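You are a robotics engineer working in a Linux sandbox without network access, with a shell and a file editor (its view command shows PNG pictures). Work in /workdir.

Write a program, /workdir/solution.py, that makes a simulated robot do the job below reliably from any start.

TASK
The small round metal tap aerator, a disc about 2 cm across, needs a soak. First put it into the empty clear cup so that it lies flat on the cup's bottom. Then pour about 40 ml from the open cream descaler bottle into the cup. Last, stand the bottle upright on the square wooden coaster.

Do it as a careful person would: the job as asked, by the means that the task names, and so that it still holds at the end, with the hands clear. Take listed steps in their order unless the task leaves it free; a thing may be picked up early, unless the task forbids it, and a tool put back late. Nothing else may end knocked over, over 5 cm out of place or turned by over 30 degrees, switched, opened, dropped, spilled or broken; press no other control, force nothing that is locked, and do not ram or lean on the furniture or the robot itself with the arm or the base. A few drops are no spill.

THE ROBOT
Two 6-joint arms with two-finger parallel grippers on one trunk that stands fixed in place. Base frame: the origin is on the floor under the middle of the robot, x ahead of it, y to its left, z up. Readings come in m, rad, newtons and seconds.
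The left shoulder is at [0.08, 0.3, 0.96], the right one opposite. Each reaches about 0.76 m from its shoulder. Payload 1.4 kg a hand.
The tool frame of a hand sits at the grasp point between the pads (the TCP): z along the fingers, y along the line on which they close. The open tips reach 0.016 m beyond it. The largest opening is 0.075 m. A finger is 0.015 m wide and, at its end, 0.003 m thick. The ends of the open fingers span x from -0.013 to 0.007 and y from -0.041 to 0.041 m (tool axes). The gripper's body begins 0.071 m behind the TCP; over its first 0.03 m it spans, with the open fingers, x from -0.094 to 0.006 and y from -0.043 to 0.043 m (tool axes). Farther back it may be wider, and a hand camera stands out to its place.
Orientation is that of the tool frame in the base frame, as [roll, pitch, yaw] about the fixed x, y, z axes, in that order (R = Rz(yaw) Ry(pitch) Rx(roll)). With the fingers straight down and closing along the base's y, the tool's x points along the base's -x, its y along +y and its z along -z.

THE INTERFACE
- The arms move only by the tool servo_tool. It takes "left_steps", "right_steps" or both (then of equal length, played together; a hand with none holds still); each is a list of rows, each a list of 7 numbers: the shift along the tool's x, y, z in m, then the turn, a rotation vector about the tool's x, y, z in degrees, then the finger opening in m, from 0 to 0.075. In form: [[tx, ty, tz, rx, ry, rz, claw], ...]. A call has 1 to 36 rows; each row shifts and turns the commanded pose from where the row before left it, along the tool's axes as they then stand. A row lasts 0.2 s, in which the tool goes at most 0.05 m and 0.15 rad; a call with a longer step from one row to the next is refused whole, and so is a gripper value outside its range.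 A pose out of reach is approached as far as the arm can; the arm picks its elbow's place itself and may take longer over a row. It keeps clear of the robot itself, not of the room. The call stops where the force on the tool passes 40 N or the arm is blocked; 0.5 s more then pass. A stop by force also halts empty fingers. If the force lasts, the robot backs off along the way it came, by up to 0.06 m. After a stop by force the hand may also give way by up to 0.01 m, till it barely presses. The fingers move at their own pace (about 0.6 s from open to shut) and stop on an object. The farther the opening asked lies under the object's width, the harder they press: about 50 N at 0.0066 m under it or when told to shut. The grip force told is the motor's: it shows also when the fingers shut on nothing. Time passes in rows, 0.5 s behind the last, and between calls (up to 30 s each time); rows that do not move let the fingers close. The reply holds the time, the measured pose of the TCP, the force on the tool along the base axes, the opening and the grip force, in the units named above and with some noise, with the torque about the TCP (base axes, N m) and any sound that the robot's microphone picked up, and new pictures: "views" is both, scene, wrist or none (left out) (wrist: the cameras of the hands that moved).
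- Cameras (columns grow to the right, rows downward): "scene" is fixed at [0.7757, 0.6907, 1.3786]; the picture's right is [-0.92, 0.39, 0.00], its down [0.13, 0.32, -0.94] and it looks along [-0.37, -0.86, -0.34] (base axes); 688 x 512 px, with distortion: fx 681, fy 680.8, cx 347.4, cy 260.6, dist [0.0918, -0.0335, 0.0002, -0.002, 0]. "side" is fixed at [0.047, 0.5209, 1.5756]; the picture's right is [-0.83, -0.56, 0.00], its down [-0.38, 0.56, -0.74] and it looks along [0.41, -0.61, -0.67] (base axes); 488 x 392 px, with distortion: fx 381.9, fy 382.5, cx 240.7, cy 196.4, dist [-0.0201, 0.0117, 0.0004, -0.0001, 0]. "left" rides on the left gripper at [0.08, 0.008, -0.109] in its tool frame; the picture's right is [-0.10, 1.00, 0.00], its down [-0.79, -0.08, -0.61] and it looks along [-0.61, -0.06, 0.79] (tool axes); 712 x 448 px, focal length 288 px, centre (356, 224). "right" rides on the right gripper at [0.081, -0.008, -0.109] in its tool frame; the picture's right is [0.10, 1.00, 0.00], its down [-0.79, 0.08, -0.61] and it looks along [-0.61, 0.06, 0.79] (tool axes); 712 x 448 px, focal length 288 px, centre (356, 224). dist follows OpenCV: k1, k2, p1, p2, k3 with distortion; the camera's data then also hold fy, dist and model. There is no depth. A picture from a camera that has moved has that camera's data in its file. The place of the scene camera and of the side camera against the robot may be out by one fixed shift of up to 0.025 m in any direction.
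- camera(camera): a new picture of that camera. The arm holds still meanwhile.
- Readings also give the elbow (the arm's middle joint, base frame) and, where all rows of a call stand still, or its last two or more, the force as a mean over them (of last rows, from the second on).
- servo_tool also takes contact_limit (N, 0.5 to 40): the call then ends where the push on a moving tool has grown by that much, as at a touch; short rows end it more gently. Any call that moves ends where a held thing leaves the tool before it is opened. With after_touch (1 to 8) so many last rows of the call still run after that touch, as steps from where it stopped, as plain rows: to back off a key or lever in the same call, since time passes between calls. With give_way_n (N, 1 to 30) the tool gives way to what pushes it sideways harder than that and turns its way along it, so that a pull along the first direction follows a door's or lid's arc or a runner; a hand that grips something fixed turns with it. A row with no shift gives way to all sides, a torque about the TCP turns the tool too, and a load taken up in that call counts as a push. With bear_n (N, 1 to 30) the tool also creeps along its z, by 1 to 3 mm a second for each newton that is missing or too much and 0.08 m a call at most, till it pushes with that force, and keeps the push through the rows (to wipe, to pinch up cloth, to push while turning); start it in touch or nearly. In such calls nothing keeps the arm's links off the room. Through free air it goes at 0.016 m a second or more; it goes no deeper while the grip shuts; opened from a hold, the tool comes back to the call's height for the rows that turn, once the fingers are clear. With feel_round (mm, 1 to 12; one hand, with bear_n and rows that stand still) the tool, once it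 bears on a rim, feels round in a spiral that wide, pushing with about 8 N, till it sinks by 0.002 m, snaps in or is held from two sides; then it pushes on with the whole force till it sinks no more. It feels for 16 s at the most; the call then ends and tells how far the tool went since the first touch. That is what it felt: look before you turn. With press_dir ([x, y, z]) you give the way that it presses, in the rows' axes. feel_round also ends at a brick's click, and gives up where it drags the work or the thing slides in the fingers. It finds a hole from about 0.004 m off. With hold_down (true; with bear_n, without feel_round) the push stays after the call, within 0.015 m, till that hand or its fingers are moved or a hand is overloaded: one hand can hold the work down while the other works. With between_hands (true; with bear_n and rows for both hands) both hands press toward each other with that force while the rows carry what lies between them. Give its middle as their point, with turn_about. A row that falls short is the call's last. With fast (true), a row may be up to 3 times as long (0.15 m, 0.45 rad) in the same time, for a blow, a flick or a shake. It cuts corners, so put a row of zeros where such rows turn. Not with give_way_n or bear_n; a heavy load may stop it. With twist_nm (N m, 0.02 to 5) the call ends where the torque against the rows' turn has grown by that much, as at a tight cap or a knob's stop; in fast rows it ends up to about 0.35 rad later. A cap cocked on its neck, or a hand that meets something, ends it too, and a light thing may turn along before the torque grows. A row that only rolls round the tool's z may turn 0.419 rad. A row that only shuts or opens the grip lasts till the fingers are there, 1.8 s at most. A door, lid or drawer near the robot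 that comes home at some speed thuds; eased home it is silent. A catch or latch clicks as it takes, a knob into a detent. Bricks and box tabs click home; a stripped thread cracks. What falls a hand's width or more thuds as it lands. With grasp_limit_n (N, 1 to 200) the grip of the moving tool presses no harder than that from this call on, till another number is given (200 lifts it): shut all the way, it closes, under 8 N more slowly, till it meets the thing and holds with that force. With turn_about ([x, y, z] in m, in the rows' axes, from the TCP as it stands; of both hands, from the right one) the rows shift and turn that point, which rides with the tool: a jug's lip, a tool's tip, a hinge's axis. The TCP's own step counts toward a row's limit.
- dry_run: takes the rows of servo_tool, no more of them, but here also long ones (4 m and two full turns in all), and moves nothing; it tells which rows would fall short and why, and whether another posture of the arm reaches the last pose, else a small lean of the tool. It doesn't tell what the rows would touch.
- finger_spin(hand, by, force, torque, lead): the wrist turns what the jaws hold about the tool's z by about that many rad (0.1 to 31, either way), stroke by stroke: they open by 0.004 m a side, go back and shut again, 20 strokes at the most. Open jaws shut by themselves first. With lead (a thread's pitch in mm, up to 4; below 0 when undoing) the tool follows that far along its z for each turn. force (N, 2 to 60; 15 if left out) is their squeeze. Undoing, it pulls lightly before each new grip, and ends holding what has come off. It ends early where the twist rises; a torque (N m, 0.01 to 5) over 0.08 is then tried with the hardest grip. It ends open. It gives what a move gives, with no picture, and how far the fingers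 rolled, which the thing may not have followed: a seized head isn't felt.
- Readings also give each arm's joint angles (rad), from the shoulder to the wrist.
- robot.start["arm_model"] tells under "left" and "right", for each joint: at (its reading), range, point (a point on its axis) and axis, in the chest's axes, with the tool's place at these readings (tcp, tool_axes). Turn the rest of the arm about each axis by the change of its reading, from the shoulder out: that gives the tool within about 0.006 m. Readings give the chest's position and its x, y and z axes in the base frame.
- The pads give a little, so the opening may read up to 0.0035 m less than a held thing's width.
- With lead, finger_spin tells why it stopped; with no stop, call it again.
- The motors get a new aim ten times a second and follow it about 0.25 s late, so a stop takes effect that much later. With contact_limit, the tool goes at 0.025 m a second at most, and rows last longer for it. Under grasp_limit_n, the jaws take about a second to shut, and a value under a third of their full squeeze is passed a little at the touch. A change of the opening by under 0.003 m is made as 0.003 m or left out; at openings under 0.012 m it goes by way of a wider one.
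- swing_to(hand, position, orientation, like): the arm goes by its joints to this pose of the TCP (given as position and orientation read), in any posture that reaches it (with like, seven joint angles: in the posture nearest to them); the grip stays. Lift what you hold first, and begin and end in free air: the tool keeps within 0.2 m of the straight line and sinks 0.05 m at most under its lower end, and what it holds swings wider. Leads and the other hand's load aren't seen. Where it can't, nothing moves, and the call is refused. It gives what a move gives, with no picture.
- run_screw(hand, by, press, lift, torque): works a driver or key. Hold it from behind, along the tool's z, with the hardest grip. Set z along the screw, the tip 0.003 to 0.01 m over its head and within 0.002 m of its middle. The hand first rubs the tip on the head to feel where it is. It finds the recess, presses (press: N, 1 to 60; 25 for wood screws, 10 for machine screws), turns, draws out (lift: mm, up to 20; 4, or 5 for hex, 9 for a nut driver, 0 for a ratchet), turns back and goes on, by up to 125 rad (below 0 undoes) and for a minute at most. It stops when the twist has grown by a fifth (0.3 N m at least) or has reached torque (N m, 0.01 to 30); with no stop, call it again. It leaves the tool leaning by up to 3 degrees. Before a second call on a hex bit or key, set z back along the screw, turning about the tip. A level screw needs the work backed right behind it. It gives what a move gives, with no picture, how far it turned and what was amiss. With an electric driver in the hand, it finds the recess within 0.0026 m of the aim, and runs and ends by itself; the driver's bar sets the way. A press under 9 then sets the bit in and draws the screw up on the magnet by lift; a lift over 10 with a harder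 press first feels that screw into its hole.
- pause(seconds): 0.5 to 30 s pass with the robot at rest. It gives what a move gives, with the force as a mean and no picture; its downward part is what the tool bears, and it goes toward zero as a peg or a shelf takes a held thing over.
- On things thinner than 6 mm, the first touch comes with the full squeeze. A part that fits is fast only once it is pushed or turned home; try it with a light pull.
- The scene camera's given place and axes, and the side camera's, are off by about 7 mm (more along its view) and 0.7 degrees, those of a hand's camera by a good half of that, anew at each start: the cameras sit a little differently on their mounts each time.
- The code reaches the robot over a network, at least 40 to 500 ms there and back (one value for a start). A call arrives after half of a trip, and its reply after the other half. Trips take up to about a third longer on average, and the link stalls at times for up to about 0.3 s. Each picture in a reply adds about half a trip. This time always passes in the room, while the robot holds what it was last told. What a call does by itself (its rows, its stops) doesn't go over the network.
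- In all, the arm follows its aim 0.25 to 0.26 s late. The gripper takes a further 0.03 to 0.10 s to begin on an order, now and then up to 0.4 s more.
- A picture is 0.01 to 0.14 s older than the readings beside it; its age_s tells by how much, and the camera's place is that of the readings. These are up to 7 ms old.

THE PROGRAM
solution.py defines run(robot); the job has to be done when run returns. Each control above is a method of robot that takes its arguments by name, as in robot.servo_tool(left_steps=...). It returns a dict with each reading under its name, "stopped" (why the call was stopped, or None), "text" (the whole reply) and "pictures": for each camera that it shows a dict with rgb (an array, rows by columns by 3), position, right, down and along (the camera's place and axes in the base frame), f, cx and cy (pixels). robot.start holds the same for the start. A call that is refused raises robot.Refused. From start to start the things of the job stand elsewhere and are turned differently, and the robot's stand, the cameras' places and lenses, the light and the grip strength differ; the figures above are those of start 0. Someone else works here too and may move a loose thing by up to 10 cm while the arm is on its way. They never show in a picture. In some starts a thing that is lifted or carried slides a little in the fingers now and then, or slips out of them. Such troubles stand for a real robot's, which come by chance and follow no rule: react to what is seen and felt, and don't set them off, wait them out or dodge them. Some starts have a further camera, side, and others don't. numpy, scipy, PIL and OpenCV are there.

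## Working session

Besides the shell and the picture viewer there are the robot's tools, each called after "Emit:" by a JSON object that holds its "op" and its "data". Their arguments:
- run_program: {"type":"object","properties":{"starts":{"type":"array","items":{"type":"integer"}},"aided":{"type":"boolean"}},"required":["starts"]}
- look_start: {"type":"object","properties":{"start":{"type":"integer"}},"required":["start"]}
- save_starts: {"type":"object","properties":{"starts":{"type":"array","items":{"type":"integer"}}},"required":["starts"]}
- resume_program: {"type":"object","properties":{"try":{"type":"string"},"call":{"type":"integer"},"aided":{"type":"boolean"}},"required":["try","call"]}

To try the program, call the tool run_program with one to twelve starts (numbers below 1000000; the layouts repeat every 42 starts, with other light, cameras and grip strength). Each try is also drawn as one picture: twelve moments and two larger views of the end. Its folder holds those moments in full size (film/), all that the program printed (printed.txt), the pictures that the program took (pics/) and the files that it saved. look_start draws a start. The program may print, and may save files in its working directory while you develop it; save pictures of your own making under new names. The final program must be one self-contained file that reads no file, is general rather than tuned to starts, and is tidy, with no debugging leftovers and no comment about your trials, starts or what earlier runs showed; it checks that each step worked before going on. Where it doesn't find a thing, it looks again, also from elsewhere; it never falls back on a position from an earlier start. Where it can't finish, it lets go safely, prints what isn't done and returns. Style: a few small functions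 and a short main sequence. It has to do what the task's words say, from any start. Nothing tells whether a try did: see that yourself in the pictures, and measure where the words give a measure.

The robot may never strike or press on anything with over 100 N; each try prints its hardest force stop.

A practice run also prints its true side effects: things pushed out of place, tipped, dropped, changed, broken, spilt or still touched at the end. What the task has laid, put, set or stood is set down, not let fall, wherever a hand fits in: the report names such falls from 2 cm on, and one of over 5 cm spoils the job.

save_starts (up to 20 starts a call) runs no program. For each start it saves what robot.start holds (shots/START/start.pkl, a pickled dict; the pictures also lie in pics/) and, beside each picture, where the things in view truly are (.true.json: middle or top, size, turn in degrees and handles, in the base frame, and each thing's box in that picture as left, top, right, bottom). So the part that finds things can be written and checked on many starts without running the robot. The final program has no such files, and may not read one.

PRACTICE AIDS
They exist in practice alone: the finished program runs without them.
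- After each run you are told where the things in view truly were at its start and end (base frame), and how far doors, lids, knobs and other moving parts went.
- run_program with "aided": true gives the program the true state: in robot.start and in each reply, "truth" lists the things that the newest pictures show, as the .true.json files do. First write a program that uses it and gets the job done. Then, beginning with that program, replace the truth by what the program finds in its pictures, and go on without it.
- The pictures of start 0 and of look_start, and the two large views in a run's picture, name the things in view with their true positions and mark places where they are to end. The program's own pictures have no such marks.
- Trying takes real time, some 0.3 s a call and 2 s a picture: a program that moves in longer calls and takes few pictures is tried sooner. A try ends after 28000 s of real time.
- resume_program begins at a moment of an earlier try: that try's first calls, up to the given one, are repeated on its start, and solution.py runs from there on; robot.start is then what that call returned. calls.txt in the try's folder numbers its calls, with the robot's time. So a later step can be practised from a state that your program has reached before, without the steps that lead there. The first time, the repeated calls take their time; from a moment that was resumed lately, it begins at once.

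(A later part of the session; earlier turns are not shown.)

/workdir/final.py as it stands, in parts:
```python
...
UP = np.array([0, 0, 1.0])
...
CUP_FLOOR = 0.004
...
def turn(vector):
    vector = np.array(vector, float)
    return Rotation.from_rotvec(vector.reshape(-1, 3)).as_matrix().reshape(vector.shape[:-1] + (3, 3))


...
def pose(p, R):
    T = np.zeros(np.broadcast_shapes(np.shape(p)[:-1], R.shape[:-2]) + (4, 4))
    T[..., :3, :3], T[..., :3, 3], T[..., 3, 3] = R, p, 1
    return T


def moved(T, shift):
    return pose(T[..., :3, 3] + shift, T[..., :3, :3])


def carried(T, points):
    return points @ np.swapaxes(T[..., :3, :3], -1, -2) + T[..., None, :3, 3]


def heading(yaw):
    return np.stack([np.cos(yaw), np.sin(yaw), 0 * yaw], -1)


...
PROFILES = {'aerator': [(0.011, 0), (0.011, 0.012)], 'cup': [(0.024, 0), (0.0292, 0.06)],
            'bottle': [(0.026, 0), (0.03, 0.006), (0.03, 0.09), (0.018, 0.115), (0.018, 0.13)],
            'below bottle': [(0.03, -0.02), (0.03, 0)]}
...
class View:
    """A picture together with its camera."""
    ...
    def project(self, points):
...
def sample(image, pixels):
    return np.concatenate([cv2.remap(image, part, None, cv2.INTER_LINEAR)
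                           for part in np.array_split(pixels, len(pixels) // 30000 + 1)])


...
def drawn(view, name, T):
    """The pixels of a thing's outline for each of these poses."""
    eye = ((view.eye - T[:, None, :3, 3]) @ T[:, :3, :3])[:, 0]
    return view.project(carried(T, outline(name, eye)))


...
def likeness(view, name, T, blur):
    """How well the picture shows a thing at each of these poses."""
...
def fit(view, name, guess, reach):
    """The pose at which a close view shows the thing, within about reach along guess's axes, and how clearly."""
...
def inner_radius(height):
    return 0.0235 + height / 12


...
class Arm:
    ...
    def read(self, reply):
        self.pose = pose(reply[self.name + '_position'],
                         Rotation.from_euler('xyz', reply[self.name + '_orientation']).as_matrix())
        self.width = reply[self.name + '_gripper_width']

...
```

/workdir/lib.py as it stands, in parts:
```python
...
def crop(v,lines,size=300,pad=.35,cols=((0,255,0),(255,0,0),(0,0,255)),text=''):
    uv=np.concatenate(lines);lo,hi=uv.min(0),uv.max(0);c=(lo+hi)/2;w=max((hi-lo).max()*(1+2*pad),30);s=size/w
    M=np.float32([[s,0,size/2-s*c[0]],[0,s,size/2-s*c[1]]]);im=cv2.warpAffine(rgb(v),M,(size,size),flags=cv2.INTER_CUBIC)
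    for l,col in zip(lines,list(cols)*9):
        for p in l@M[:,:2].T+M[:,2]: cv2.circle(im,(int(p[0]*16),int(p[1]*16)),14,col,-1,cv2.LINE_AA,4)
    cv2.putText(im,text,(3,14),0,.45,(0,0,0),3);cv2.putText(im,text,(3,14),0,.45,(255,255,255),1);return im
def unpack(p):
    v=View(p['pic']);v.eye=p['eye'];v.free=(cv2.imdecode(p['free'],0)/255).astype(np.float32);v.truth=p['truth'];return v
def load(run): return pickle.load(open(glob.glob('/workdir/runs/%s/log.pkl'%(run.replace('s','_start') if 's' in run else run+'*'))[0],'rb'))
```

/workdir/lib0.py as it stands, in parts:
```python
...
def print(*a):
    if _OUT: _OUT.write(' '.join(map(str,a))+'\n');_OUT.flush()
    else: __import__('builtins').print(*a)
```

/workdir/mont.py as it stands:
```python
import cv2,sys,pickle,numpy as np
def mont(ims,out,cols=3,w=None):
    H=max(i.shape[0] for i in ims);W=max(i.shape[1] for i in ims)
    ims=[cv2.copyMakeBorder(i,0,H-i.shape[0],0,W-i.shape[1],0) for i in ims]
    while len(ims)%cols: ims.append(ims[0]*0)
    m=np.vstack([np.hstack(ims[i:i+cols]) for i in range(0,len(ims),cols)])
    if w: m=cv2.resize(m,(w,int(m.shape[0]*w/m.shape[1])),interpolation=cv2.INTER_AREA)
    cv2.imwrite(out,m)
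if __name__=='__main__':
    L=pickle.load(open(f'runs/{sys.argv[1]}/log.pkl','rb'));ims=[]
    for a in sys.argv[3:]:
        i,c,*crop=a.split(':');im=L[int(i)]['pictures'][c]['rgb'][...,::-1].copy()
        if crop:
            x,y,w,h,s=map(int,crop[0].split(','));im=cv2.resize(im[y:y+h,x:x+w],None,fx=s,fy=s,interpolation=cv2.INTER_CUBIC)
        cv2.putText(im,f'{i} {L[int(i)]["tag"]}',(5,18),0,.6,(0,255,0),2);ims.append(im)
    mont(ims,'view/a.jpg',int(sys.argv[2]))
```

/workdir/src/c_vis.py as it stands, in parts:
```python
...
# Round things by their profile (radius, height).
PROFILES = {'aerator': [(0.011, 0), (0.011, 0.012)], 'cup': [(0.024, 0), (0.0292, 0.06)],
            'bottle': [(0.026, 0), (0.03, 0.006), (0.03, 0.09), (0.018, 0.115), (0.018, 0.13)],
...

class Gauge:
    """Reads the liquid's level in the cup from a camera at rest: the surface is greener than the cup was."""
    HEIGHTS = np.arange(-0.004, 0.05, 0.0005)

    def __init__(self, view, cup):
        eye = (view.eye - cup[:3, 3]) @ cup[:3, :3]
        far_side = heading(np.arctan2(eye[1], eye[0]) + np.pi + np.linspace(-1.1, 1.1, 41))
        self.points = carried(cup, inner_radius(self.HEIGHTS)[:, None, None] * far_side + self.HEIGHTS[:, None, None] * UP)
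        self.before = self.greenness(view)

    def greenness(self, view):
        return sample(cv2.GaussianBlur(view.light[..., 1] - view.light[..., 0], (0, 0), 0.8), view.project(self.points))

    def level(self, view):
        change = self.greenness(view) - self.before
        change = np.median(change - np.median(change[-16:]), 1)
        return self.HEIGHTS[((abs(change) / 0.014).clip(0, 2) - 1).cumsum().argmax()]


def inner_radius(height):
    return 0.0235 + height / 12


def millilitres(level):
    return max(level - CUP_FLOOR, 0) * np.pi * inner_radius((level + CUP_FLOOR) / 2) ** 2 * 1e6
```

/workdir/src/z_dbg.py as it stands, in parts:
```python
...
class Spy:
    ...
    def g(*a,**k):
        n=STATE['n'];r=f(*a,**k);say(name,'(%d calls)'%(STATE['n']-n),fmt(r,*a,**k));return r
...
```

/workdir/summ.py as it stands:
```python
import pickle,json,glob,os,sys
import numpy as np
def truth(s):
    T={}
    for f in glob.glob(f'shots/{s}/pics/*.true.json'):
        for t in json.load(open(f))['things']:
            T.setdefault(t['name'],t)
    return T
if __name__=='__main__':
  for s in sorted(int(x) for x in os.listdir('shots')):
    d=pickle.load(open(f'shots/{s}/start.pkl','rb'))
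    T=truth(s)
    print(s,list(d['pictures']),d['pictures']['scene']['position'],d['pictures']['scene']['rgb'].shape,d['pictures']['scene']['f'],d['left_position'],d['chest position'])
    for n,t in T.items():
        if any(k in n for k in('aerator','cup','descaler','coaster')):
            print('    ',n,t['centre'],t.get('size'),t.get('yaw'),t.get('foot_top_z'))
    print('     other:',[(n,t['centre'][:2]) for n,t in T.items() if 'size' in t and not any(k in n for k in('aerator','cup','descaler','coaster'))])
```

View /workdir/view/a.jpg

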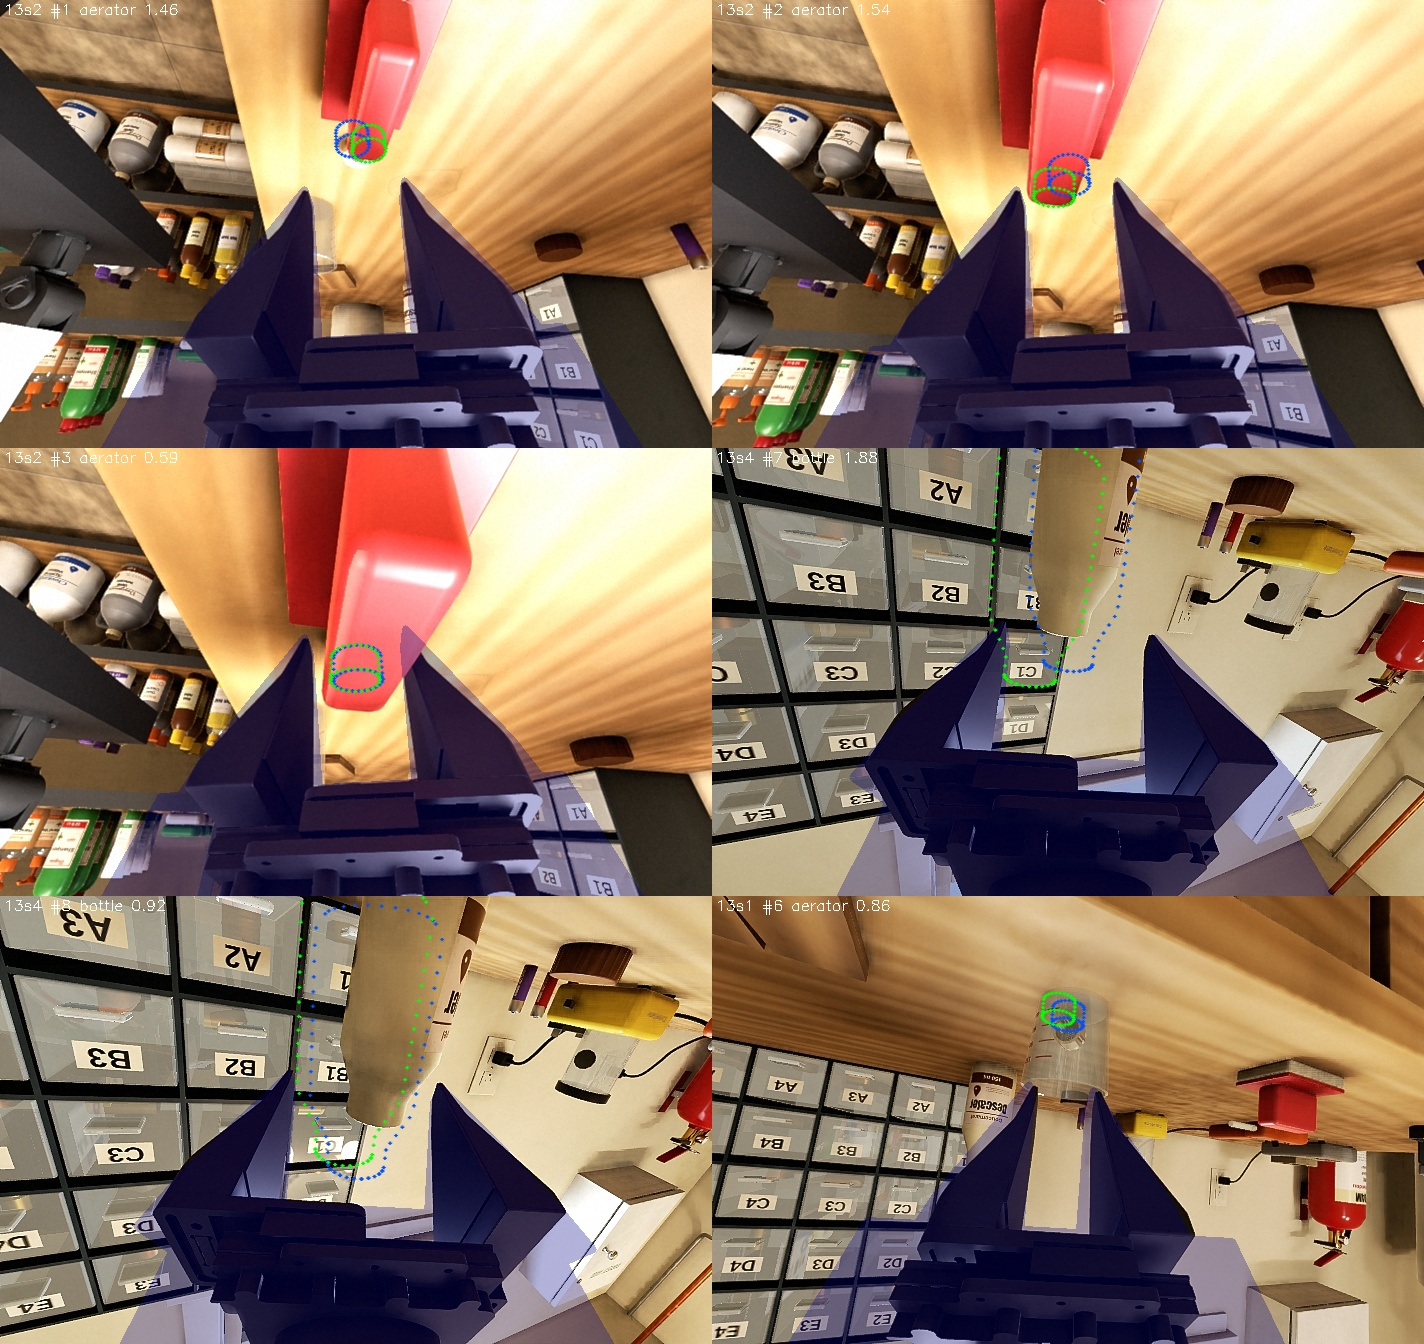

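```bash
cd /workdir && python3 - <<'EOF'
from summ import truth
t=truth(2)
for k in('paint pad','tap aerator','dosing cup','pressure sprayer','descaler cap','split wooden coaster'): print(t.get(k))
EOF
cat > t16.py <<'EOF'
from lib import *
from scipy.optimize import minimize
for name,P0 in(('cup',[.024,.0292]),('aerator',[.011,.011])):
  R=[]
  for run in('012','013s1','013s3','013s4','013s13'):
    for i,e in enumerate(load(run)):
        if e['kind']=='fit' and e['name']==name and e['c']>1.1:
            v=unpack(e['view']);T0=e['T'];H=PROFILES[name][1][1]
            def f(x):
                PROFILES[name]=[(P0[0]+x[5]*.001,0),(P0[1]+x[6]*.001,H)]
                T=pose(T0[:3,3]+x[:3]*.002,turn([x[3]*.03,x[4]*.03,0])@T0[:3,:3])
                return -float(likeness(v,name,T[None],1)[0])
            best=min((minimize(f,x0,method='Nelder-Mead',options=dict(initial_simplex=x0+np.vstack([np.zeros(7),np.eye(7)*.6]),maxfev=1200,xatol=.02,fatol=1e-3)) for x0 in [np.zeros(7)]+list(np.random.RandomState(0).randn(4,7)*.4)),key=lambda r:r.fun)
            r=np.array(P0)*1e3+best.x[5:];R.append(r);print(run,i,name,'%.2f -> %.2f'%(e['c'],-best.fun),r.round(1),(best.x[:3]*2).round(1),'d=%.0f'%(1e3*np.linalg.norm(T0[:3,3]-v.eye)))
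  print(np.median(R,0))
EOF
python3 t16.py
```

```text
{'name': 'paint pad', 'centre': [0.48, 0.111, 0.927], 'size': [0.08, 0.05, 0.055], 'yaw': -90.0, 'tilt': 0, 'foot_top_z': [0.9, 0.955], 'box': [293, 312, 347, 363]}
{'name': 'tap aerator', 'centre': [0.484, 0.037, 0.906], 'size': [0.022, 0.021, 0.012], 'yaw': 58.0, 'tilt': 0, 'foot_top_z': [0.9, 0.912], 'box': [277, 307, 290, 322]}
{'name': 'dosing cup', 'centre': [0.452, -0.062, 0.93], 'size': [0.06, 0.057, 0.06], 'yaw': 83.0, 'tilt': 0, 'foot_top_z': [0.9, 0.96], 'box': [236, 244, 269, 287]}
{'name': 'pressure sprayer', 'centre': [0.58, -0.51, 1.006], 'size': [0.234, 0.124, 0.212], 'yaw': -90.0, 'tilt': 0, 'foot_top_z': [0.9, 1.112], 'box': [-6, 111, 80, 222]}
None
{'name': 'split wooden coaster', 'centre': [0.481, -0.269, 0.906], 'size': [0.09, 0.09, 0.012], 'yaw': -68.0, 'tilt': 0, 'foot_top_z': [0.9, 0.912], 'box': [133, 205, 193, 252]}
012 4 cup 2.05 -> 2.07 [24.1 29.1] [-0.1 -0.   0. ] d=212
012 5 cup 1.70 -> 1.97 [23.5 28.6] [ 0.2  0.4 -1.3] d=177
012 11 cup 2.26 -> 2.34 [24.1 29.6] [-0.2  0.9 -0. ] d=202
012 12 cup 2.62 -> 2.74 [24.5 30.4] [ 0.7 -1.2 -0.7] d=283
013s1 4 cup 2.11 -> 2.13 [24.2 29.1] [0.  0.1 0. ] d=209
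013s1 5 cup 1.89 -> 1.95 [23.8 30. ] [-0.5 -0.3  0.1] d=178
013s1 11 cup 1.99 -> 2.05 [23.8 29.6] [-0.1 -0.1  0. ] d=237
013s1 12 cup 2.66 -> 2.84 [25.6 30.5] [ 2.2 -6.  -1. ] d=321
013s3 4 cup 1.24 -> 1.27 [24.4 30.1] [-1.1 -0.1  0.2] d=228
013s3 5 cup 1.46 -> 1.48 [24.  29.4] [ 0.1 -0.1 -0.1] d=192
013s3 11 cup 1.57 -> 1.59 [23.7 29.6] [ 0.2 -0.1 -0.1] d=218
013s3 12 cup 1.76 -> 1.87 [23.3 30.8] [ 0.1 -0.5 -0.1] d=287
013s4 4 cup 1.29 -> 1.45 [25.1 31.2] [ 5.  -2.6 -3.9] d=217
013s4 5 cup 1.20 -> 1.35 [23.4 28.3] [-2.4  1.1  1.1] d=190
013s13 4 cup 1.35 -> 1.36 [24.6 28.7] [0.7 0.6 0.1] d=230
013s13 5 cup 1.27 -> 1.34 [24.7 30.5] [ 3.6  1.7 -4.2] d=204
013s13 11 cup 1.66 -> 1.70 [24.1 29.8] [ 1.9  0.4 -0.6] d=249
013s13 12 cup 2.10 -> 2.11 [24.2 29.2] [ 0.1 -0.6 -0.1] d=272
[24.1206 29.5866]
012 1 aerator 3.54 -> 3.55 [11. 11.] [0. 0. 0.] d=211
012 2 aerator 3.26 -> 3.33 [10.6 11.2] [ 0.2 -0.1 -0. ] d=169
012 3 aerator 3.21 -> 3.28 [10.8 10.8] [-0.1  0.2 -0.1] d=143
012 6 aerator 2.52 -> 2.53 [11. 11.] [ 0.1  0.1 -0. ] d=220
013s1 1 aerator 3.50 -> 3.52 [10.8 10.8] [-0.   0.1 -0.1] d=210
013s1 2 aerator 3.33 -> 3.39 [10.6 10.8] [-0.5 -0.1  0.1] d=170
013s1 3 aerator 2.96 -> 3.22 [10.7 10.3] [-0.6 -0.4 -0. ] d=141
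013s3 1 aerator 3.21 -> 3.22 [10.9 11.1] [-0.1 -0.   0.1] d=218
013s3 2 aerator 2.84 -> 2.89 [10.5 10.8] [-1.   0.6  0.5] d=181
013s3 3 aerator 2.46 -> 2.55 [11.2 10.5] [ 0.4 -0.2 -0.2] d=151
013s3 6 aerator 3.02 -> 3.06 [10.7 11.3] [-0.4  0.2  0.3] d=234
013s4 1 aerator 2.99 -> 3.01 [10.7 10.9] [ 0.1 -0.1 -0.1] d=214
013s4 2 aerator 3.01 -> 3.09 [10.7 10.6] [ 0.4 -0.2 -0.3] d=173
013s4 3 aerator 2.79 -> 3.01 [10.2 10.3] [-2.  -0.   0.4] d=145
013s4 6 aerator 2.83 -> 2.88 [10.8 11.3] [-0.9  0.3  0.5] d=220
013s13 1 aerator 2.82 -> 2.83 [10.9 10.9] [ 0.1  0.1 -0.1] d=221
013s13 2 aerator 2.75 -> 2.78 [10.7 11. ] [-0.  -0.1 -0. ] d=188
013s13 3 aerator 2.28 -> 2.39 [10.6 10.5] [-0.   0.2 -0.1] d=159
013s13 6 aerator 3.02 -> 3.06 [10.6 11.1] [-0.1  0.2 -0.1] d=248
[10.7238 10.8798]
```

```bash
cd /workdir && cat > t17.py <<'EOF'
from lib import *
PROFILES['aerator']=[(.0107,0),(.0107,.012)]
ims=[]
for run in('012','013s3','013s4','013s13'):
    L=load(run);e=L[6];v=unpack(e['view']);tr=v.truth
    A,ca=fit(v,'aerator',e['T'],.008);C,cc=fit(v,'cup',moved(L[5]['T'],0*UP),.015)
    d=(np.array(tr['aerator']['centre'])-tr['cup']['centre'])*[1,1,0]+.004*UP
    err=(C[:3,3]+d-A[:3,3]);ray=A[:3,3]-v.eye;dist=np.linalg.norm(ray)
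    print(run,'%.2f %.2f'%(ca,cc),'cup-aer err',(err*1e3).round(1),'along ray %.1f%%'%(err@ray/dist**2*100),'landed',(d*1e3).round())
    ims.append(crop(v,[drawn(v,'cup',C[None])[0],drawn(v,'aerator',A[None])[0]],size=520,pad=.12))
for run in('013s1','013s13'):
    e=load(run)[12];v=unpack(e['view']);ims.append(crop(v,[drawn(v,'cup',e['T'][None])[0]],size=520,pad=.12))
mont(ims,'view/a.jpg',3)
EOF
python3 t17.py; grep -h "fit.*\(cup\|aerator\)" runs/013_start3/out.txt runs/013_start13/out.txt | cut -c11-
```

```text
012 2.49 1.97 cup-aer err [ 5.9  1.2 -1.7] along ray 2.8% landed [2. 4. 4.]
013s3 2.97 1.50 cup-aer err [ 6.8 -2.1 -1.7] along ray 3.0% landed [ 3. -4.  4.]
013s4 2.79 1.32 cup-aer err [ 4.5 -1.6  0.2] along ray 1.8% landed [-3. -6.  4.]
013s13 3.02 1.47 cup-aer err [-0.8 -0.5  0.6] along ray -0.4% landed [4. 5. 4.]
fit#1 aerator 3.21 moved [  3.3 -10.3  14.6] lean [-2.8  2.8] vs truth [  3.3 -10.3  20.6] tilt 0
fit#2 aerator 2.84 moved [ 2.9 -0.3 -1.6] lean [-4.2  3.9] vs truth [  6.2 -10.6  19.1] tilt 0
fit#3 aerator 2.46 moved [ 0.7  0.6 -4.1] lean [-3.   6.3] vs truth [  6.9 -10.   14.9] tilt 0
fit#4 cup 1.24 moved [  9.5 -14.9   7.9] lean [-4.   3.3] vs truth [  9.5 -14.9  13.9] tilt 0
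fit#5 cup 1.46 moved [ 0.8 -0.4 -1.3] lean [-4.4  3.8] vs truth [ 10.3 -15.3  12.5] tilt 0
fit#6 aerator 3.02 moved [-1.9 -3.   6.6] lean [-2.8  3.4] vs truth [  5.4 -14.4  19.2] tilt 0
fit#11 cup 1.57 moved [ 0.3  1.1 15.7] lean [0.7 0.1] vs truth [ 10.6 -14.3  21.7] tilt 0
fit#12 cup 1.76 moved [-18.6  12.7   7.4] lean [ 0.6 -2.6] vs truth [-8.  -1.6 13.4] tilt 0
fit#1 aerator 2.82 moved [-8.7 -9.2 -5.3] lean [ 2.9 -1.2] vs truth [-8.7 -9.2  0.7] tilt 0
fit#2 aerator 2.75 moved [ 2.5 -0.9 -0.9] lean [ 3.5 -1.2] vs truth [ -6.2 -10.1  -0.3] tilt 0
fit#3 aerator 2.28 moved [ 1.2  0.3 -0.5] lean [ 3.5 -1. ] vs truth [-5.  -9.8 -0.8] tilt 0
fit#4 cup 1.35 moved [ -5.4  -6.2 -10.9] lean [ 1.  -0.7] vs truth [-5.4 -6.2 -4.9] tilt 0
fit#5 cup 1.27 moved [0.3 0.4 1.2] lean [ 1.  -0.7] vs truth [-5.1 -5.8 -3.7] tilt 0
fit#6 aerator 3.02 moved [1.2 4.1 0.1] lean [ 3.5 -2.4] vs truth [-7.9 -6.7 -3.7] tilt 0
fit#11 cup 1.66 moved [  0.3   6.  -17.3] lean [ 3.3 -3.1] vs truth [ -4.8   0.2 -11.3] tilt 0
fit#12 cup 2.10 moved [  8.4 -18.9   5. ] lean [-0.4  2.6] vs truth [  3.6 -18.7  11. ] tilt 0
```

View /workdir/view/a.jpg

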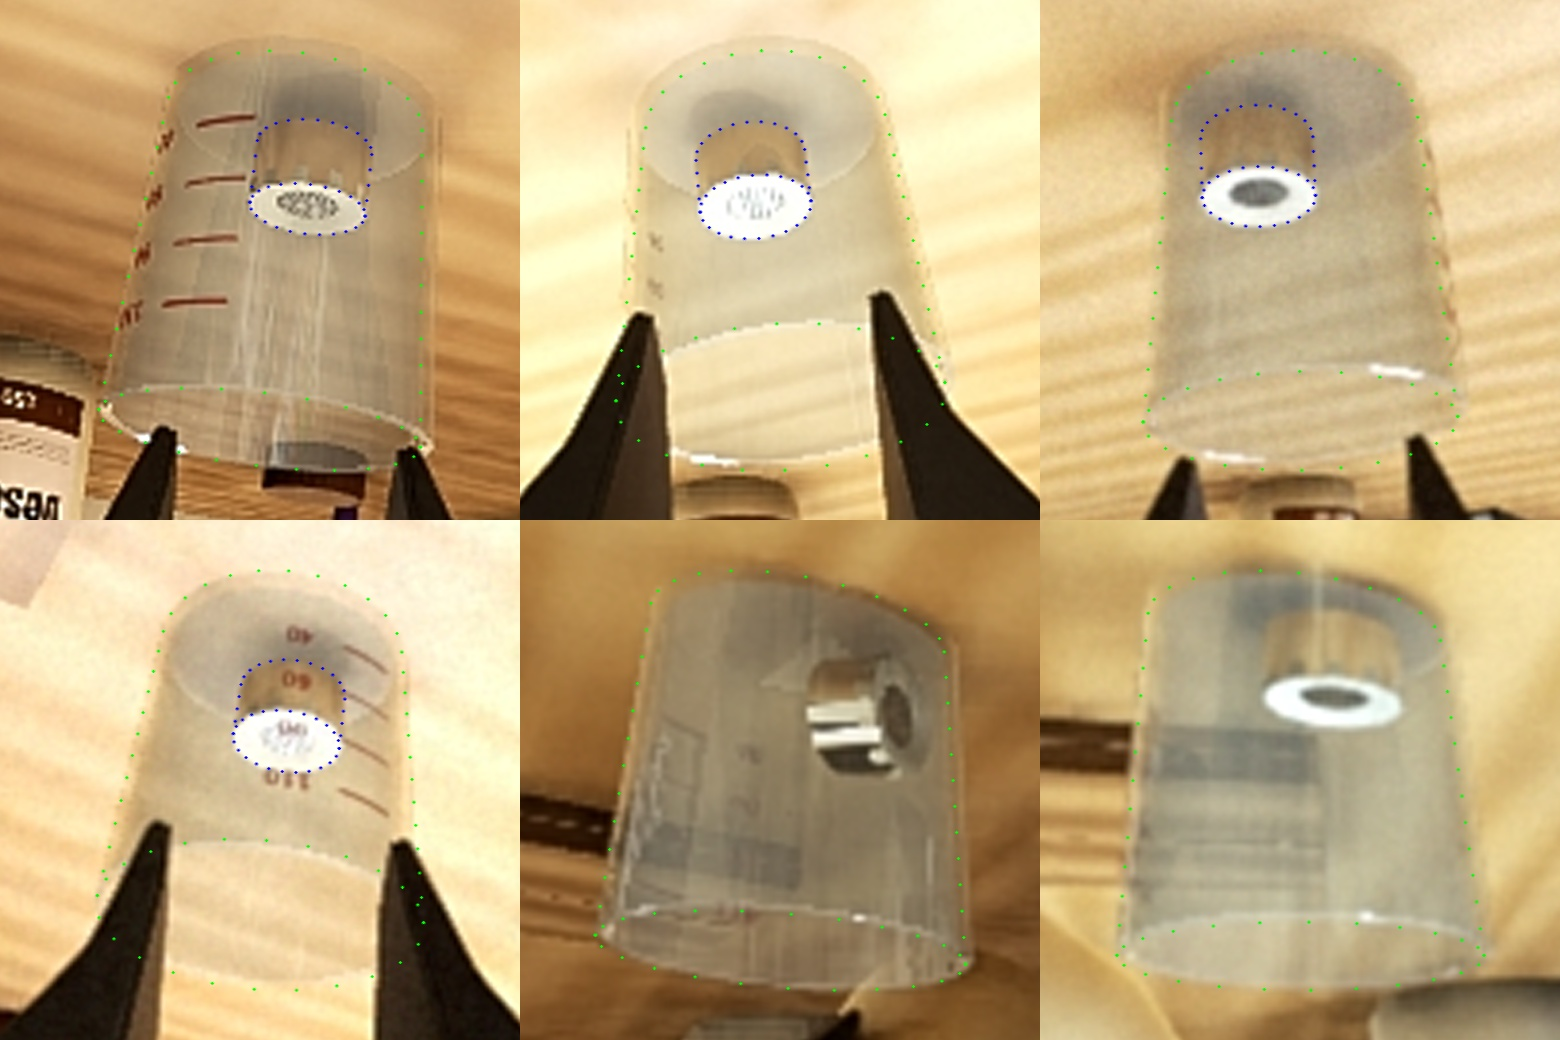

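```bash
cd /workdir && sed -i "s/'aerator': \[(0.011, 0), (0.011, 0.012)\], 'cup': \[(0.024, 0), (0.0292, 0.06)\]/'aerator': [(0.0107, 0), (0.0107, 0.012)], 'cup': [(0.0233, 0.002), (0.0285, 0.06)]/" src/c_vis.py && cat > t18.py <<'EOF'
from lib import *
ims=[]
for run in sys.argv[1:]:
    L=load(run);lv=[i for i,e in enumerate(L) if e['kind']=='level'];e=L[lv[0]-1];v0=unpack(e['view']);T=fit(v0,'cup',e['T'],.02)[0]
    d=drawn(v0,'cup',T[None])[0];box=[np.array([d.min(0),d.max(0)])];sel=[lv[0]]+lv[-11:][::2]+lv[-2:-1]
    top=[];bot=[]
    for i in sorted(sel):
        v=unpack(L[i]['view']);top.append(crop(v,box,size=210,pad=.08,text='%d %.1f'%(i,L[i]['level']*1e3)))
        D=cv2.GaussianBlur(v.light-v0.light,(0,0),.8);D=np.dstack([D.mean(2)*2,(D[...,1]-D[...,0])*8,(D[...,2]-D[...,1])*8])
        v.light=np.log(np.clip(128+128*D,0,255)+20);bot.append(crop(v,box,size=210,pad=.08))
    ims+=top+bot
mont(ims,'view/a.jpg',8)
EOF
python3 t18.py 013s1 013s3 013s13
```

```text
(no output)
```

View /workdir/view/a.jpg

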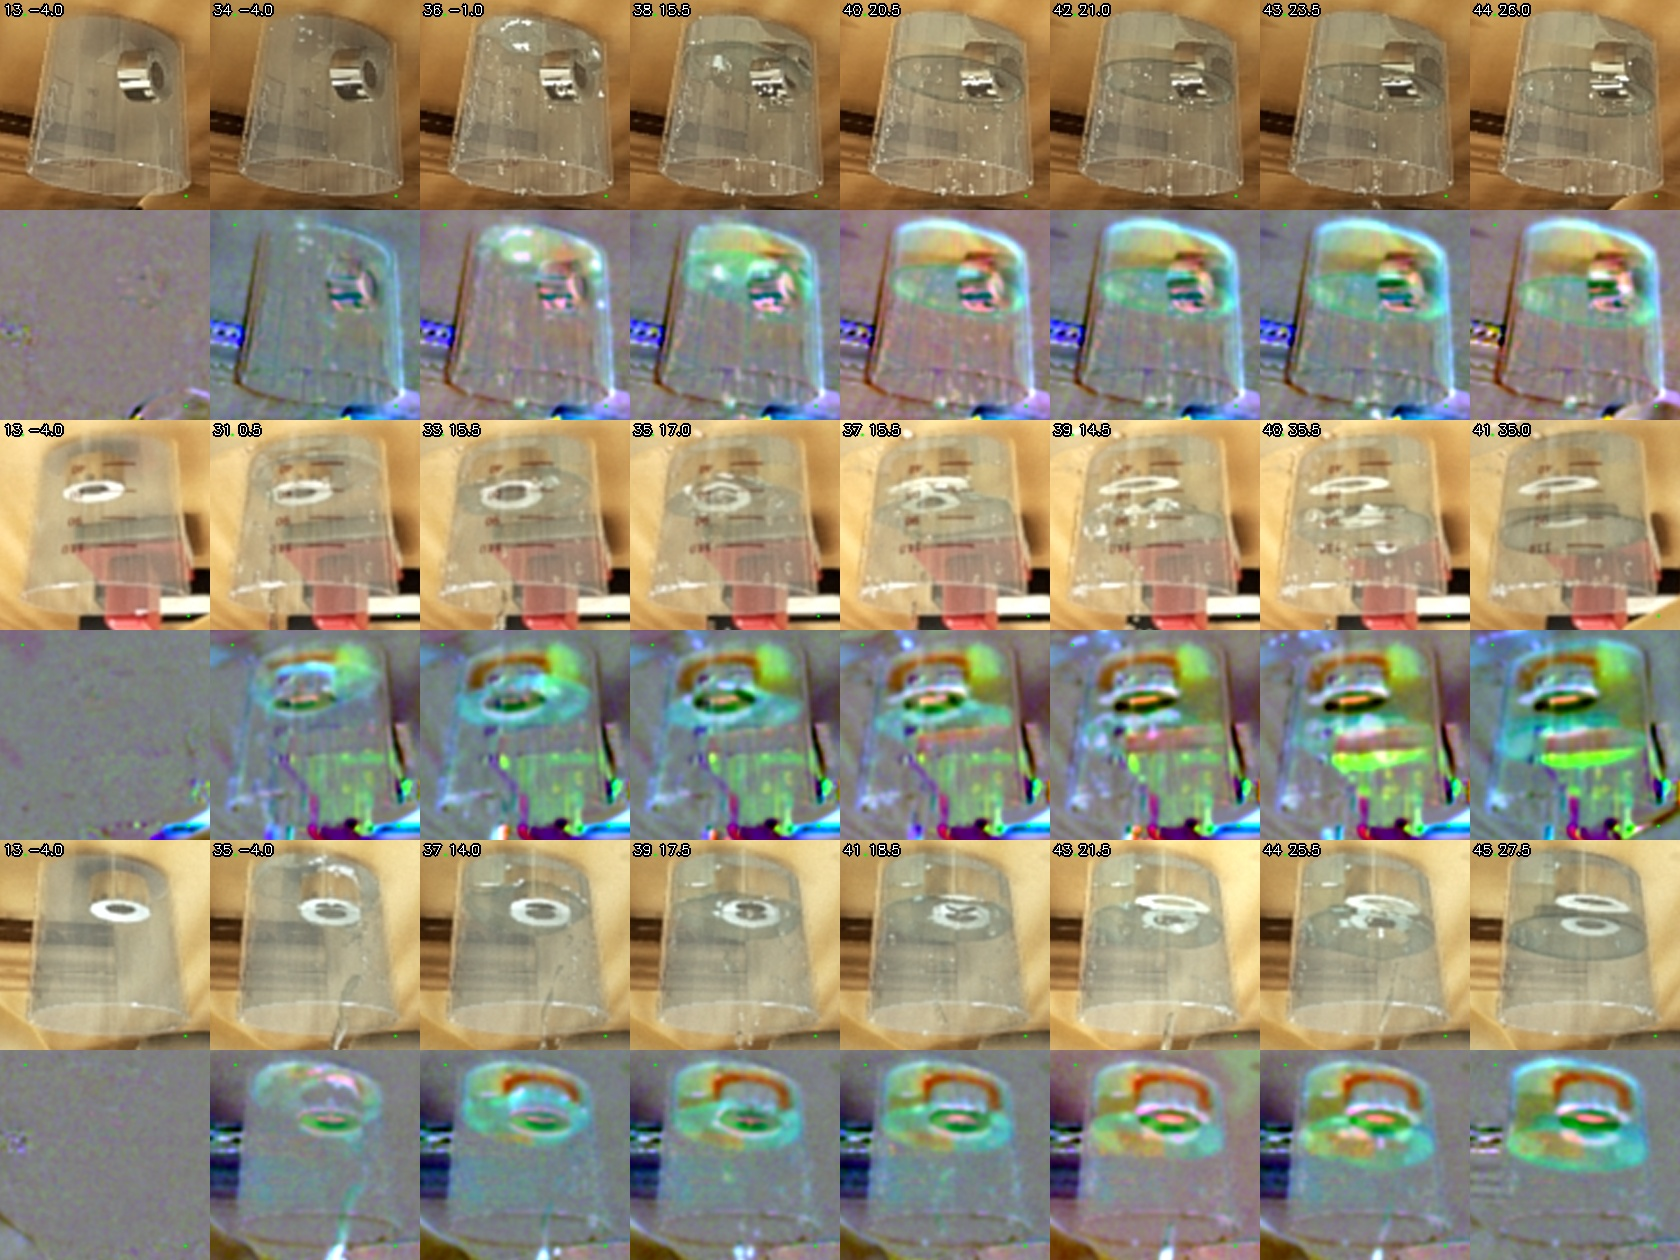

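```bash
cd /workdir && cat > t19.py <<'EOF'
from lib import *
H=np.arange(.002,.046,.0005)
def series(run):
    if run=='009':
        L=pickle.load(open('runs/009_start0/log.pkl','rb'));V=[View(r['pictures']['left']) for r in L[8:39] if 'left' in r.get('pictures',{})]
        t=[t for t in L[8]['truth'] if t['name']=='dosing cup'][0];T=fit(V[0],'cup',pose(np.r_[t['centre'][:2],.906],np.eye(3)),(.04,.04,.03))[0];return T,V
    L=load(run);lv=[i for i,e in enumerate(L) if e['kind']=='level'];e=L[lv[0]-1];v0=unpack(e['view'])
    return fit(v0,'cup',e['T'],.025)[0],[v0]+[unpack(L[i]['view']) for i in lv[-19:]]
def samp(T,v,ch,dz):
    eye=(v.eye-T[:3,3])@T[:3,:3];a=np.arctan2(eye[1],eye[0])+np.r_[np.pi+np.linspace(-1.25,1.25,40),np.linspace(-1.25,1.25,40)]
    sg=np.r_[[1]*40,[-1]*40]
    P=inner_radius(H)[:,None,None]*heading(a)+(H[:,None]+dz*sg)[...,None]*UP
    return sample(cv2.GaussianBlur(v.light@np.float32(ch),(0,0),.8),v.project(carried(T,P)))
if __name__=='__main__':
  rows=[]
  for run in sys.argv[1:]:
    T,V=series(run);row=[]
    for ch,sg in(([-1,1,0],.02),([-1,0,1],.04),([-.5,1,-.5],.012),([-.33,-.33,-.33],.04)):
        E=np.array([samp(T,v,ch,-.0015)-samp(T,v,ch,.0015) for v in V]);D=np.tanh((E-E[0])/sg)
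        for S in (D[:,:,:40].mean(2),D[:,:,40:].mean(2)):
            im=cv2.applyColorMap(np.uint8(np.clip(S.T[::-1]*255,0,255)),cv2.COLORMAP_INFERNO);row.append(cv2.copyMakeBorder(cv2.resize(im,(190,264),interpolation=0),2,2,2,2,0,value=(255,255,255)))
    rows.append(np.hstack(row))
  cv2.imwrite('view/a.jpg',np.vstack(rows))
EOF
python3 t19.py 013s1 013s3 013s13 009 012
```

```text
(no output)
```

View /workdir/view/a.jpg

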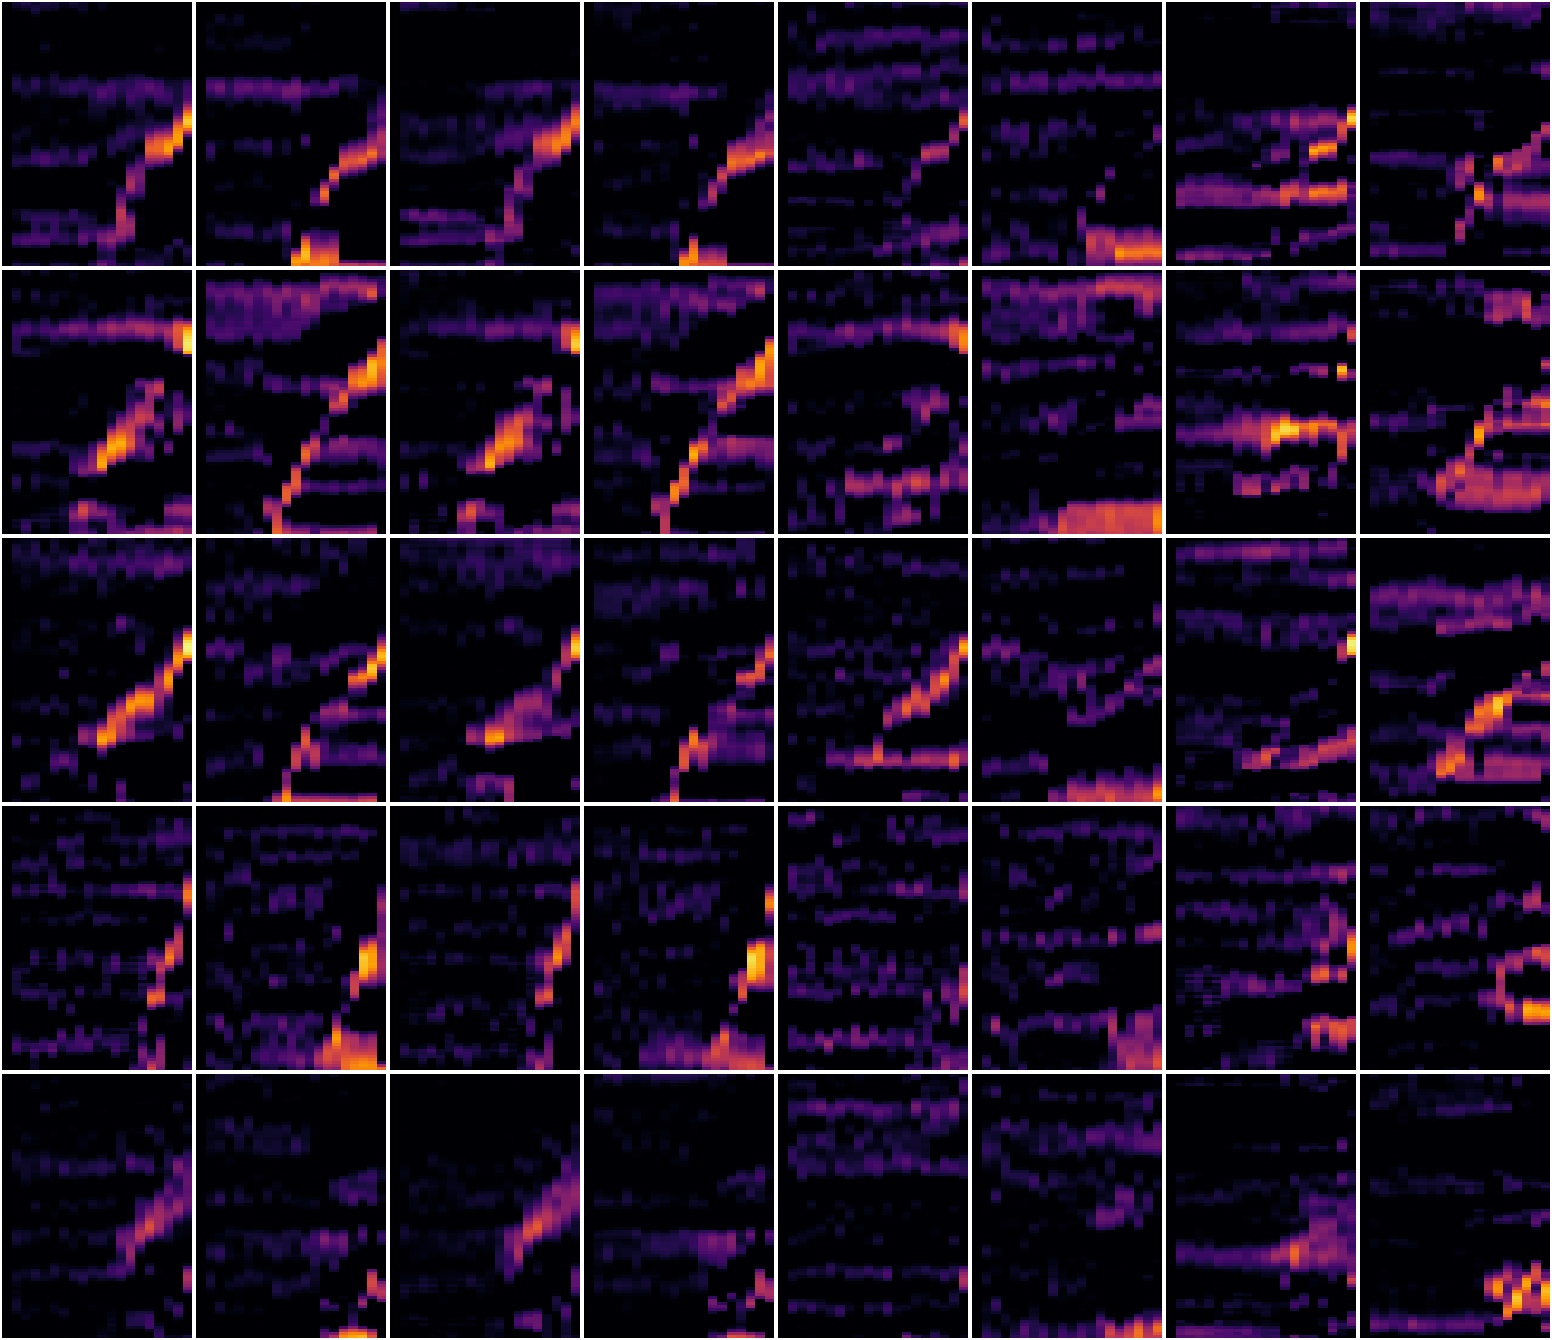

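```bash
cd /workdir && python3 - <<'EOF'
s=open('src/c_vis.py').read()
a=s.index("class Gauge");b=s.index("def inner_radius")
s=s[:a]+'''class Gauge:
    """Follows the rising level in the cup from a camera at rest: the surface is an ellipse greener than the cup was."""

    def __init__(self, view, cup, level):
        self.heights = np.arange(level, 0.045, 0.0005)
        eye = (view.eye - cup[:3, 3]) @ cup[:3, :3]
        arc = np.arctan2(eye[1], eye[0]) + np.linspace(-1.25, 1.25, 40)
        z = self.heights[:, None, None]
        rings, outward = inner_radius(z) * heading(np.r_[arc, arc + np.pi]) + z * UP, np.repeat([-UP, UP], 40, 0)
        self.inside, self.outside = (carried(cup, rings + offset * outward) for offset in (-0.0005, 0.0025))
        self.earlier = [self.contrast(view)]
        self.belief = level - self.heights

    def contrast(self, view):
        green = cv2.GaussianBlur(view.light[..., 1] - view.light[..., 0], (0, 0), 0.8)
        return sample(green, view.project(self.inside)) - sample(green, view.project(self.outside))

    def level(self, view):
        """The likeliest level, given this picture and that the level only rises, a little at a time."""
        contrast = self.contrast(view)
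        evidence = np.tanh((contrast - self.earlier[0]) / 0.02).mean(1)
        evidence[0] = 0.22
        rise = self.heights[:, None] - self.heights
        self.belief = evidence + (0.6 * self.belief - (rise / np.where(rise > 0, 0.016, 0.003)) ** 2).max(1)
        if self.belief.argmax() == 0:
            self.earlier = self.earlier[-2:] + [contrast]
        return self.heights[self.belief.argmax()]


'''+s[b:]
s=s.replace("self.belief = level - self.heights","self.belief = 100 * (level - self.heights)")
open('src/c_vis.py','w').write(s)
EOF
cat > t20.py <<'EOF'
from lib import *
def series(run):
    if run=='009':
        L=pickle.load(open('runs/009_start0/log.pkl','rb'));V=[View(r['pictures']['left']) for r in L[8:39] if 'left' in r.get('pictures',{})]
        t=[t for t in L[8]['truth'] if t['name']=='dosing cup'][0];return fit(V[0],'cup',pose(np.r_[t['centre'][:2],.906],np.eye(3)),(.04,.04,.03))[0],V
    L=load(run);lv=[i for i,e in enumerate(L) if e['kind']=='level'];e=L[lv[0]-1];v0=unpack(e['view'])
    return fit(v0,'cup',e['T'],.025)[0],[v0]+[unpack(L[i]['view']) for i in lv]
rows=[];ims=[]
for run in sys.argv[1:]:
    T,V=series(run);g=Gauge(V[0],T,CUP_FLOOR);E=[];lv=[]
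    for v in V[1:]:
        E.append(np.tanh((g.contrast(v)-g.earlier[0])/.02).mean(1));lv.append(g.level(v))
    E=np.array(E);k=np.round((np.array(lv)-CUP_FLOOR)/.0005).astype(int);w=np.argmax(k>0)
    print(run,len(lv),'dry max %.2f'%E[:max(w-1,1),1:].max(),(np.array(lv[max(w-1,0):])*1e3).round(1),'final ev %.2f %.1f ml'%(E[-1,k[-1]],millilitres(lv[-1])))
    im=cv2.applyColorMap(np.uint8(np.clip(E.T[::-1]*300,0,255)),cv2.COLORMAP_INFERNO);im=cv2.resize(im,(270,270),interpolation=0)
    for i,kk in enumerate(k): cv2.circle(im,(int((i+.5)*270/len(k)),int(270-(kk+.5)*270/E.shape[1])),1,(0,255,0),-1)
    ring=V[-1].project(carried(T,inner_radius(lv[-1])*heading(np.linspace(0,6.28,24))+lv[-1]*UP));d=drawn(V[-1],'cup',T[None])[0]
    ims+=[im,crop(V[-1],[ring,np.array([d.min(0),d.max(0)])],size=270,pad=.05,text='%s %.1f'%(run,lv[-1]*1e3))]
mont(ims,'view/a.jpg',6)
EOF
python3 t20.py 013s1 013s3 013s13 009 012
```

```text
013s1 32 dry max 0.14 [ 4.   4.5  5.   5.  14.5 17.5 20.  20.5 20.5 21.5 24.5] final ev 0.69 39.3 ml
013s3 29 dry max 0.18 [ 4.   4.5  4.5 12.5 15.5 17.5 17.5 18.5 25.5 26.  27.5 32.  32. ] final ev 0.80 55.0 ml
013s13 33 dry max 0.21 [ 4.   4.5 11.  12.5 12.  17.5 18.  18.  18.  22.5 24.5 27. ] final ev 0.88 44.4 ml
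009 20 dry max 0.18 [ 4.   7.   4.   4.   4.   4.   4.   4.   8.  13.  15.  20.  22.  29.5] final ev 0.44 49.7 ml
012 35 dry max 0.12 [ 4.   4.5 19.  19.5  4.5  4.5  4.5 10. ] final ev 0.41 10.9 ml
```

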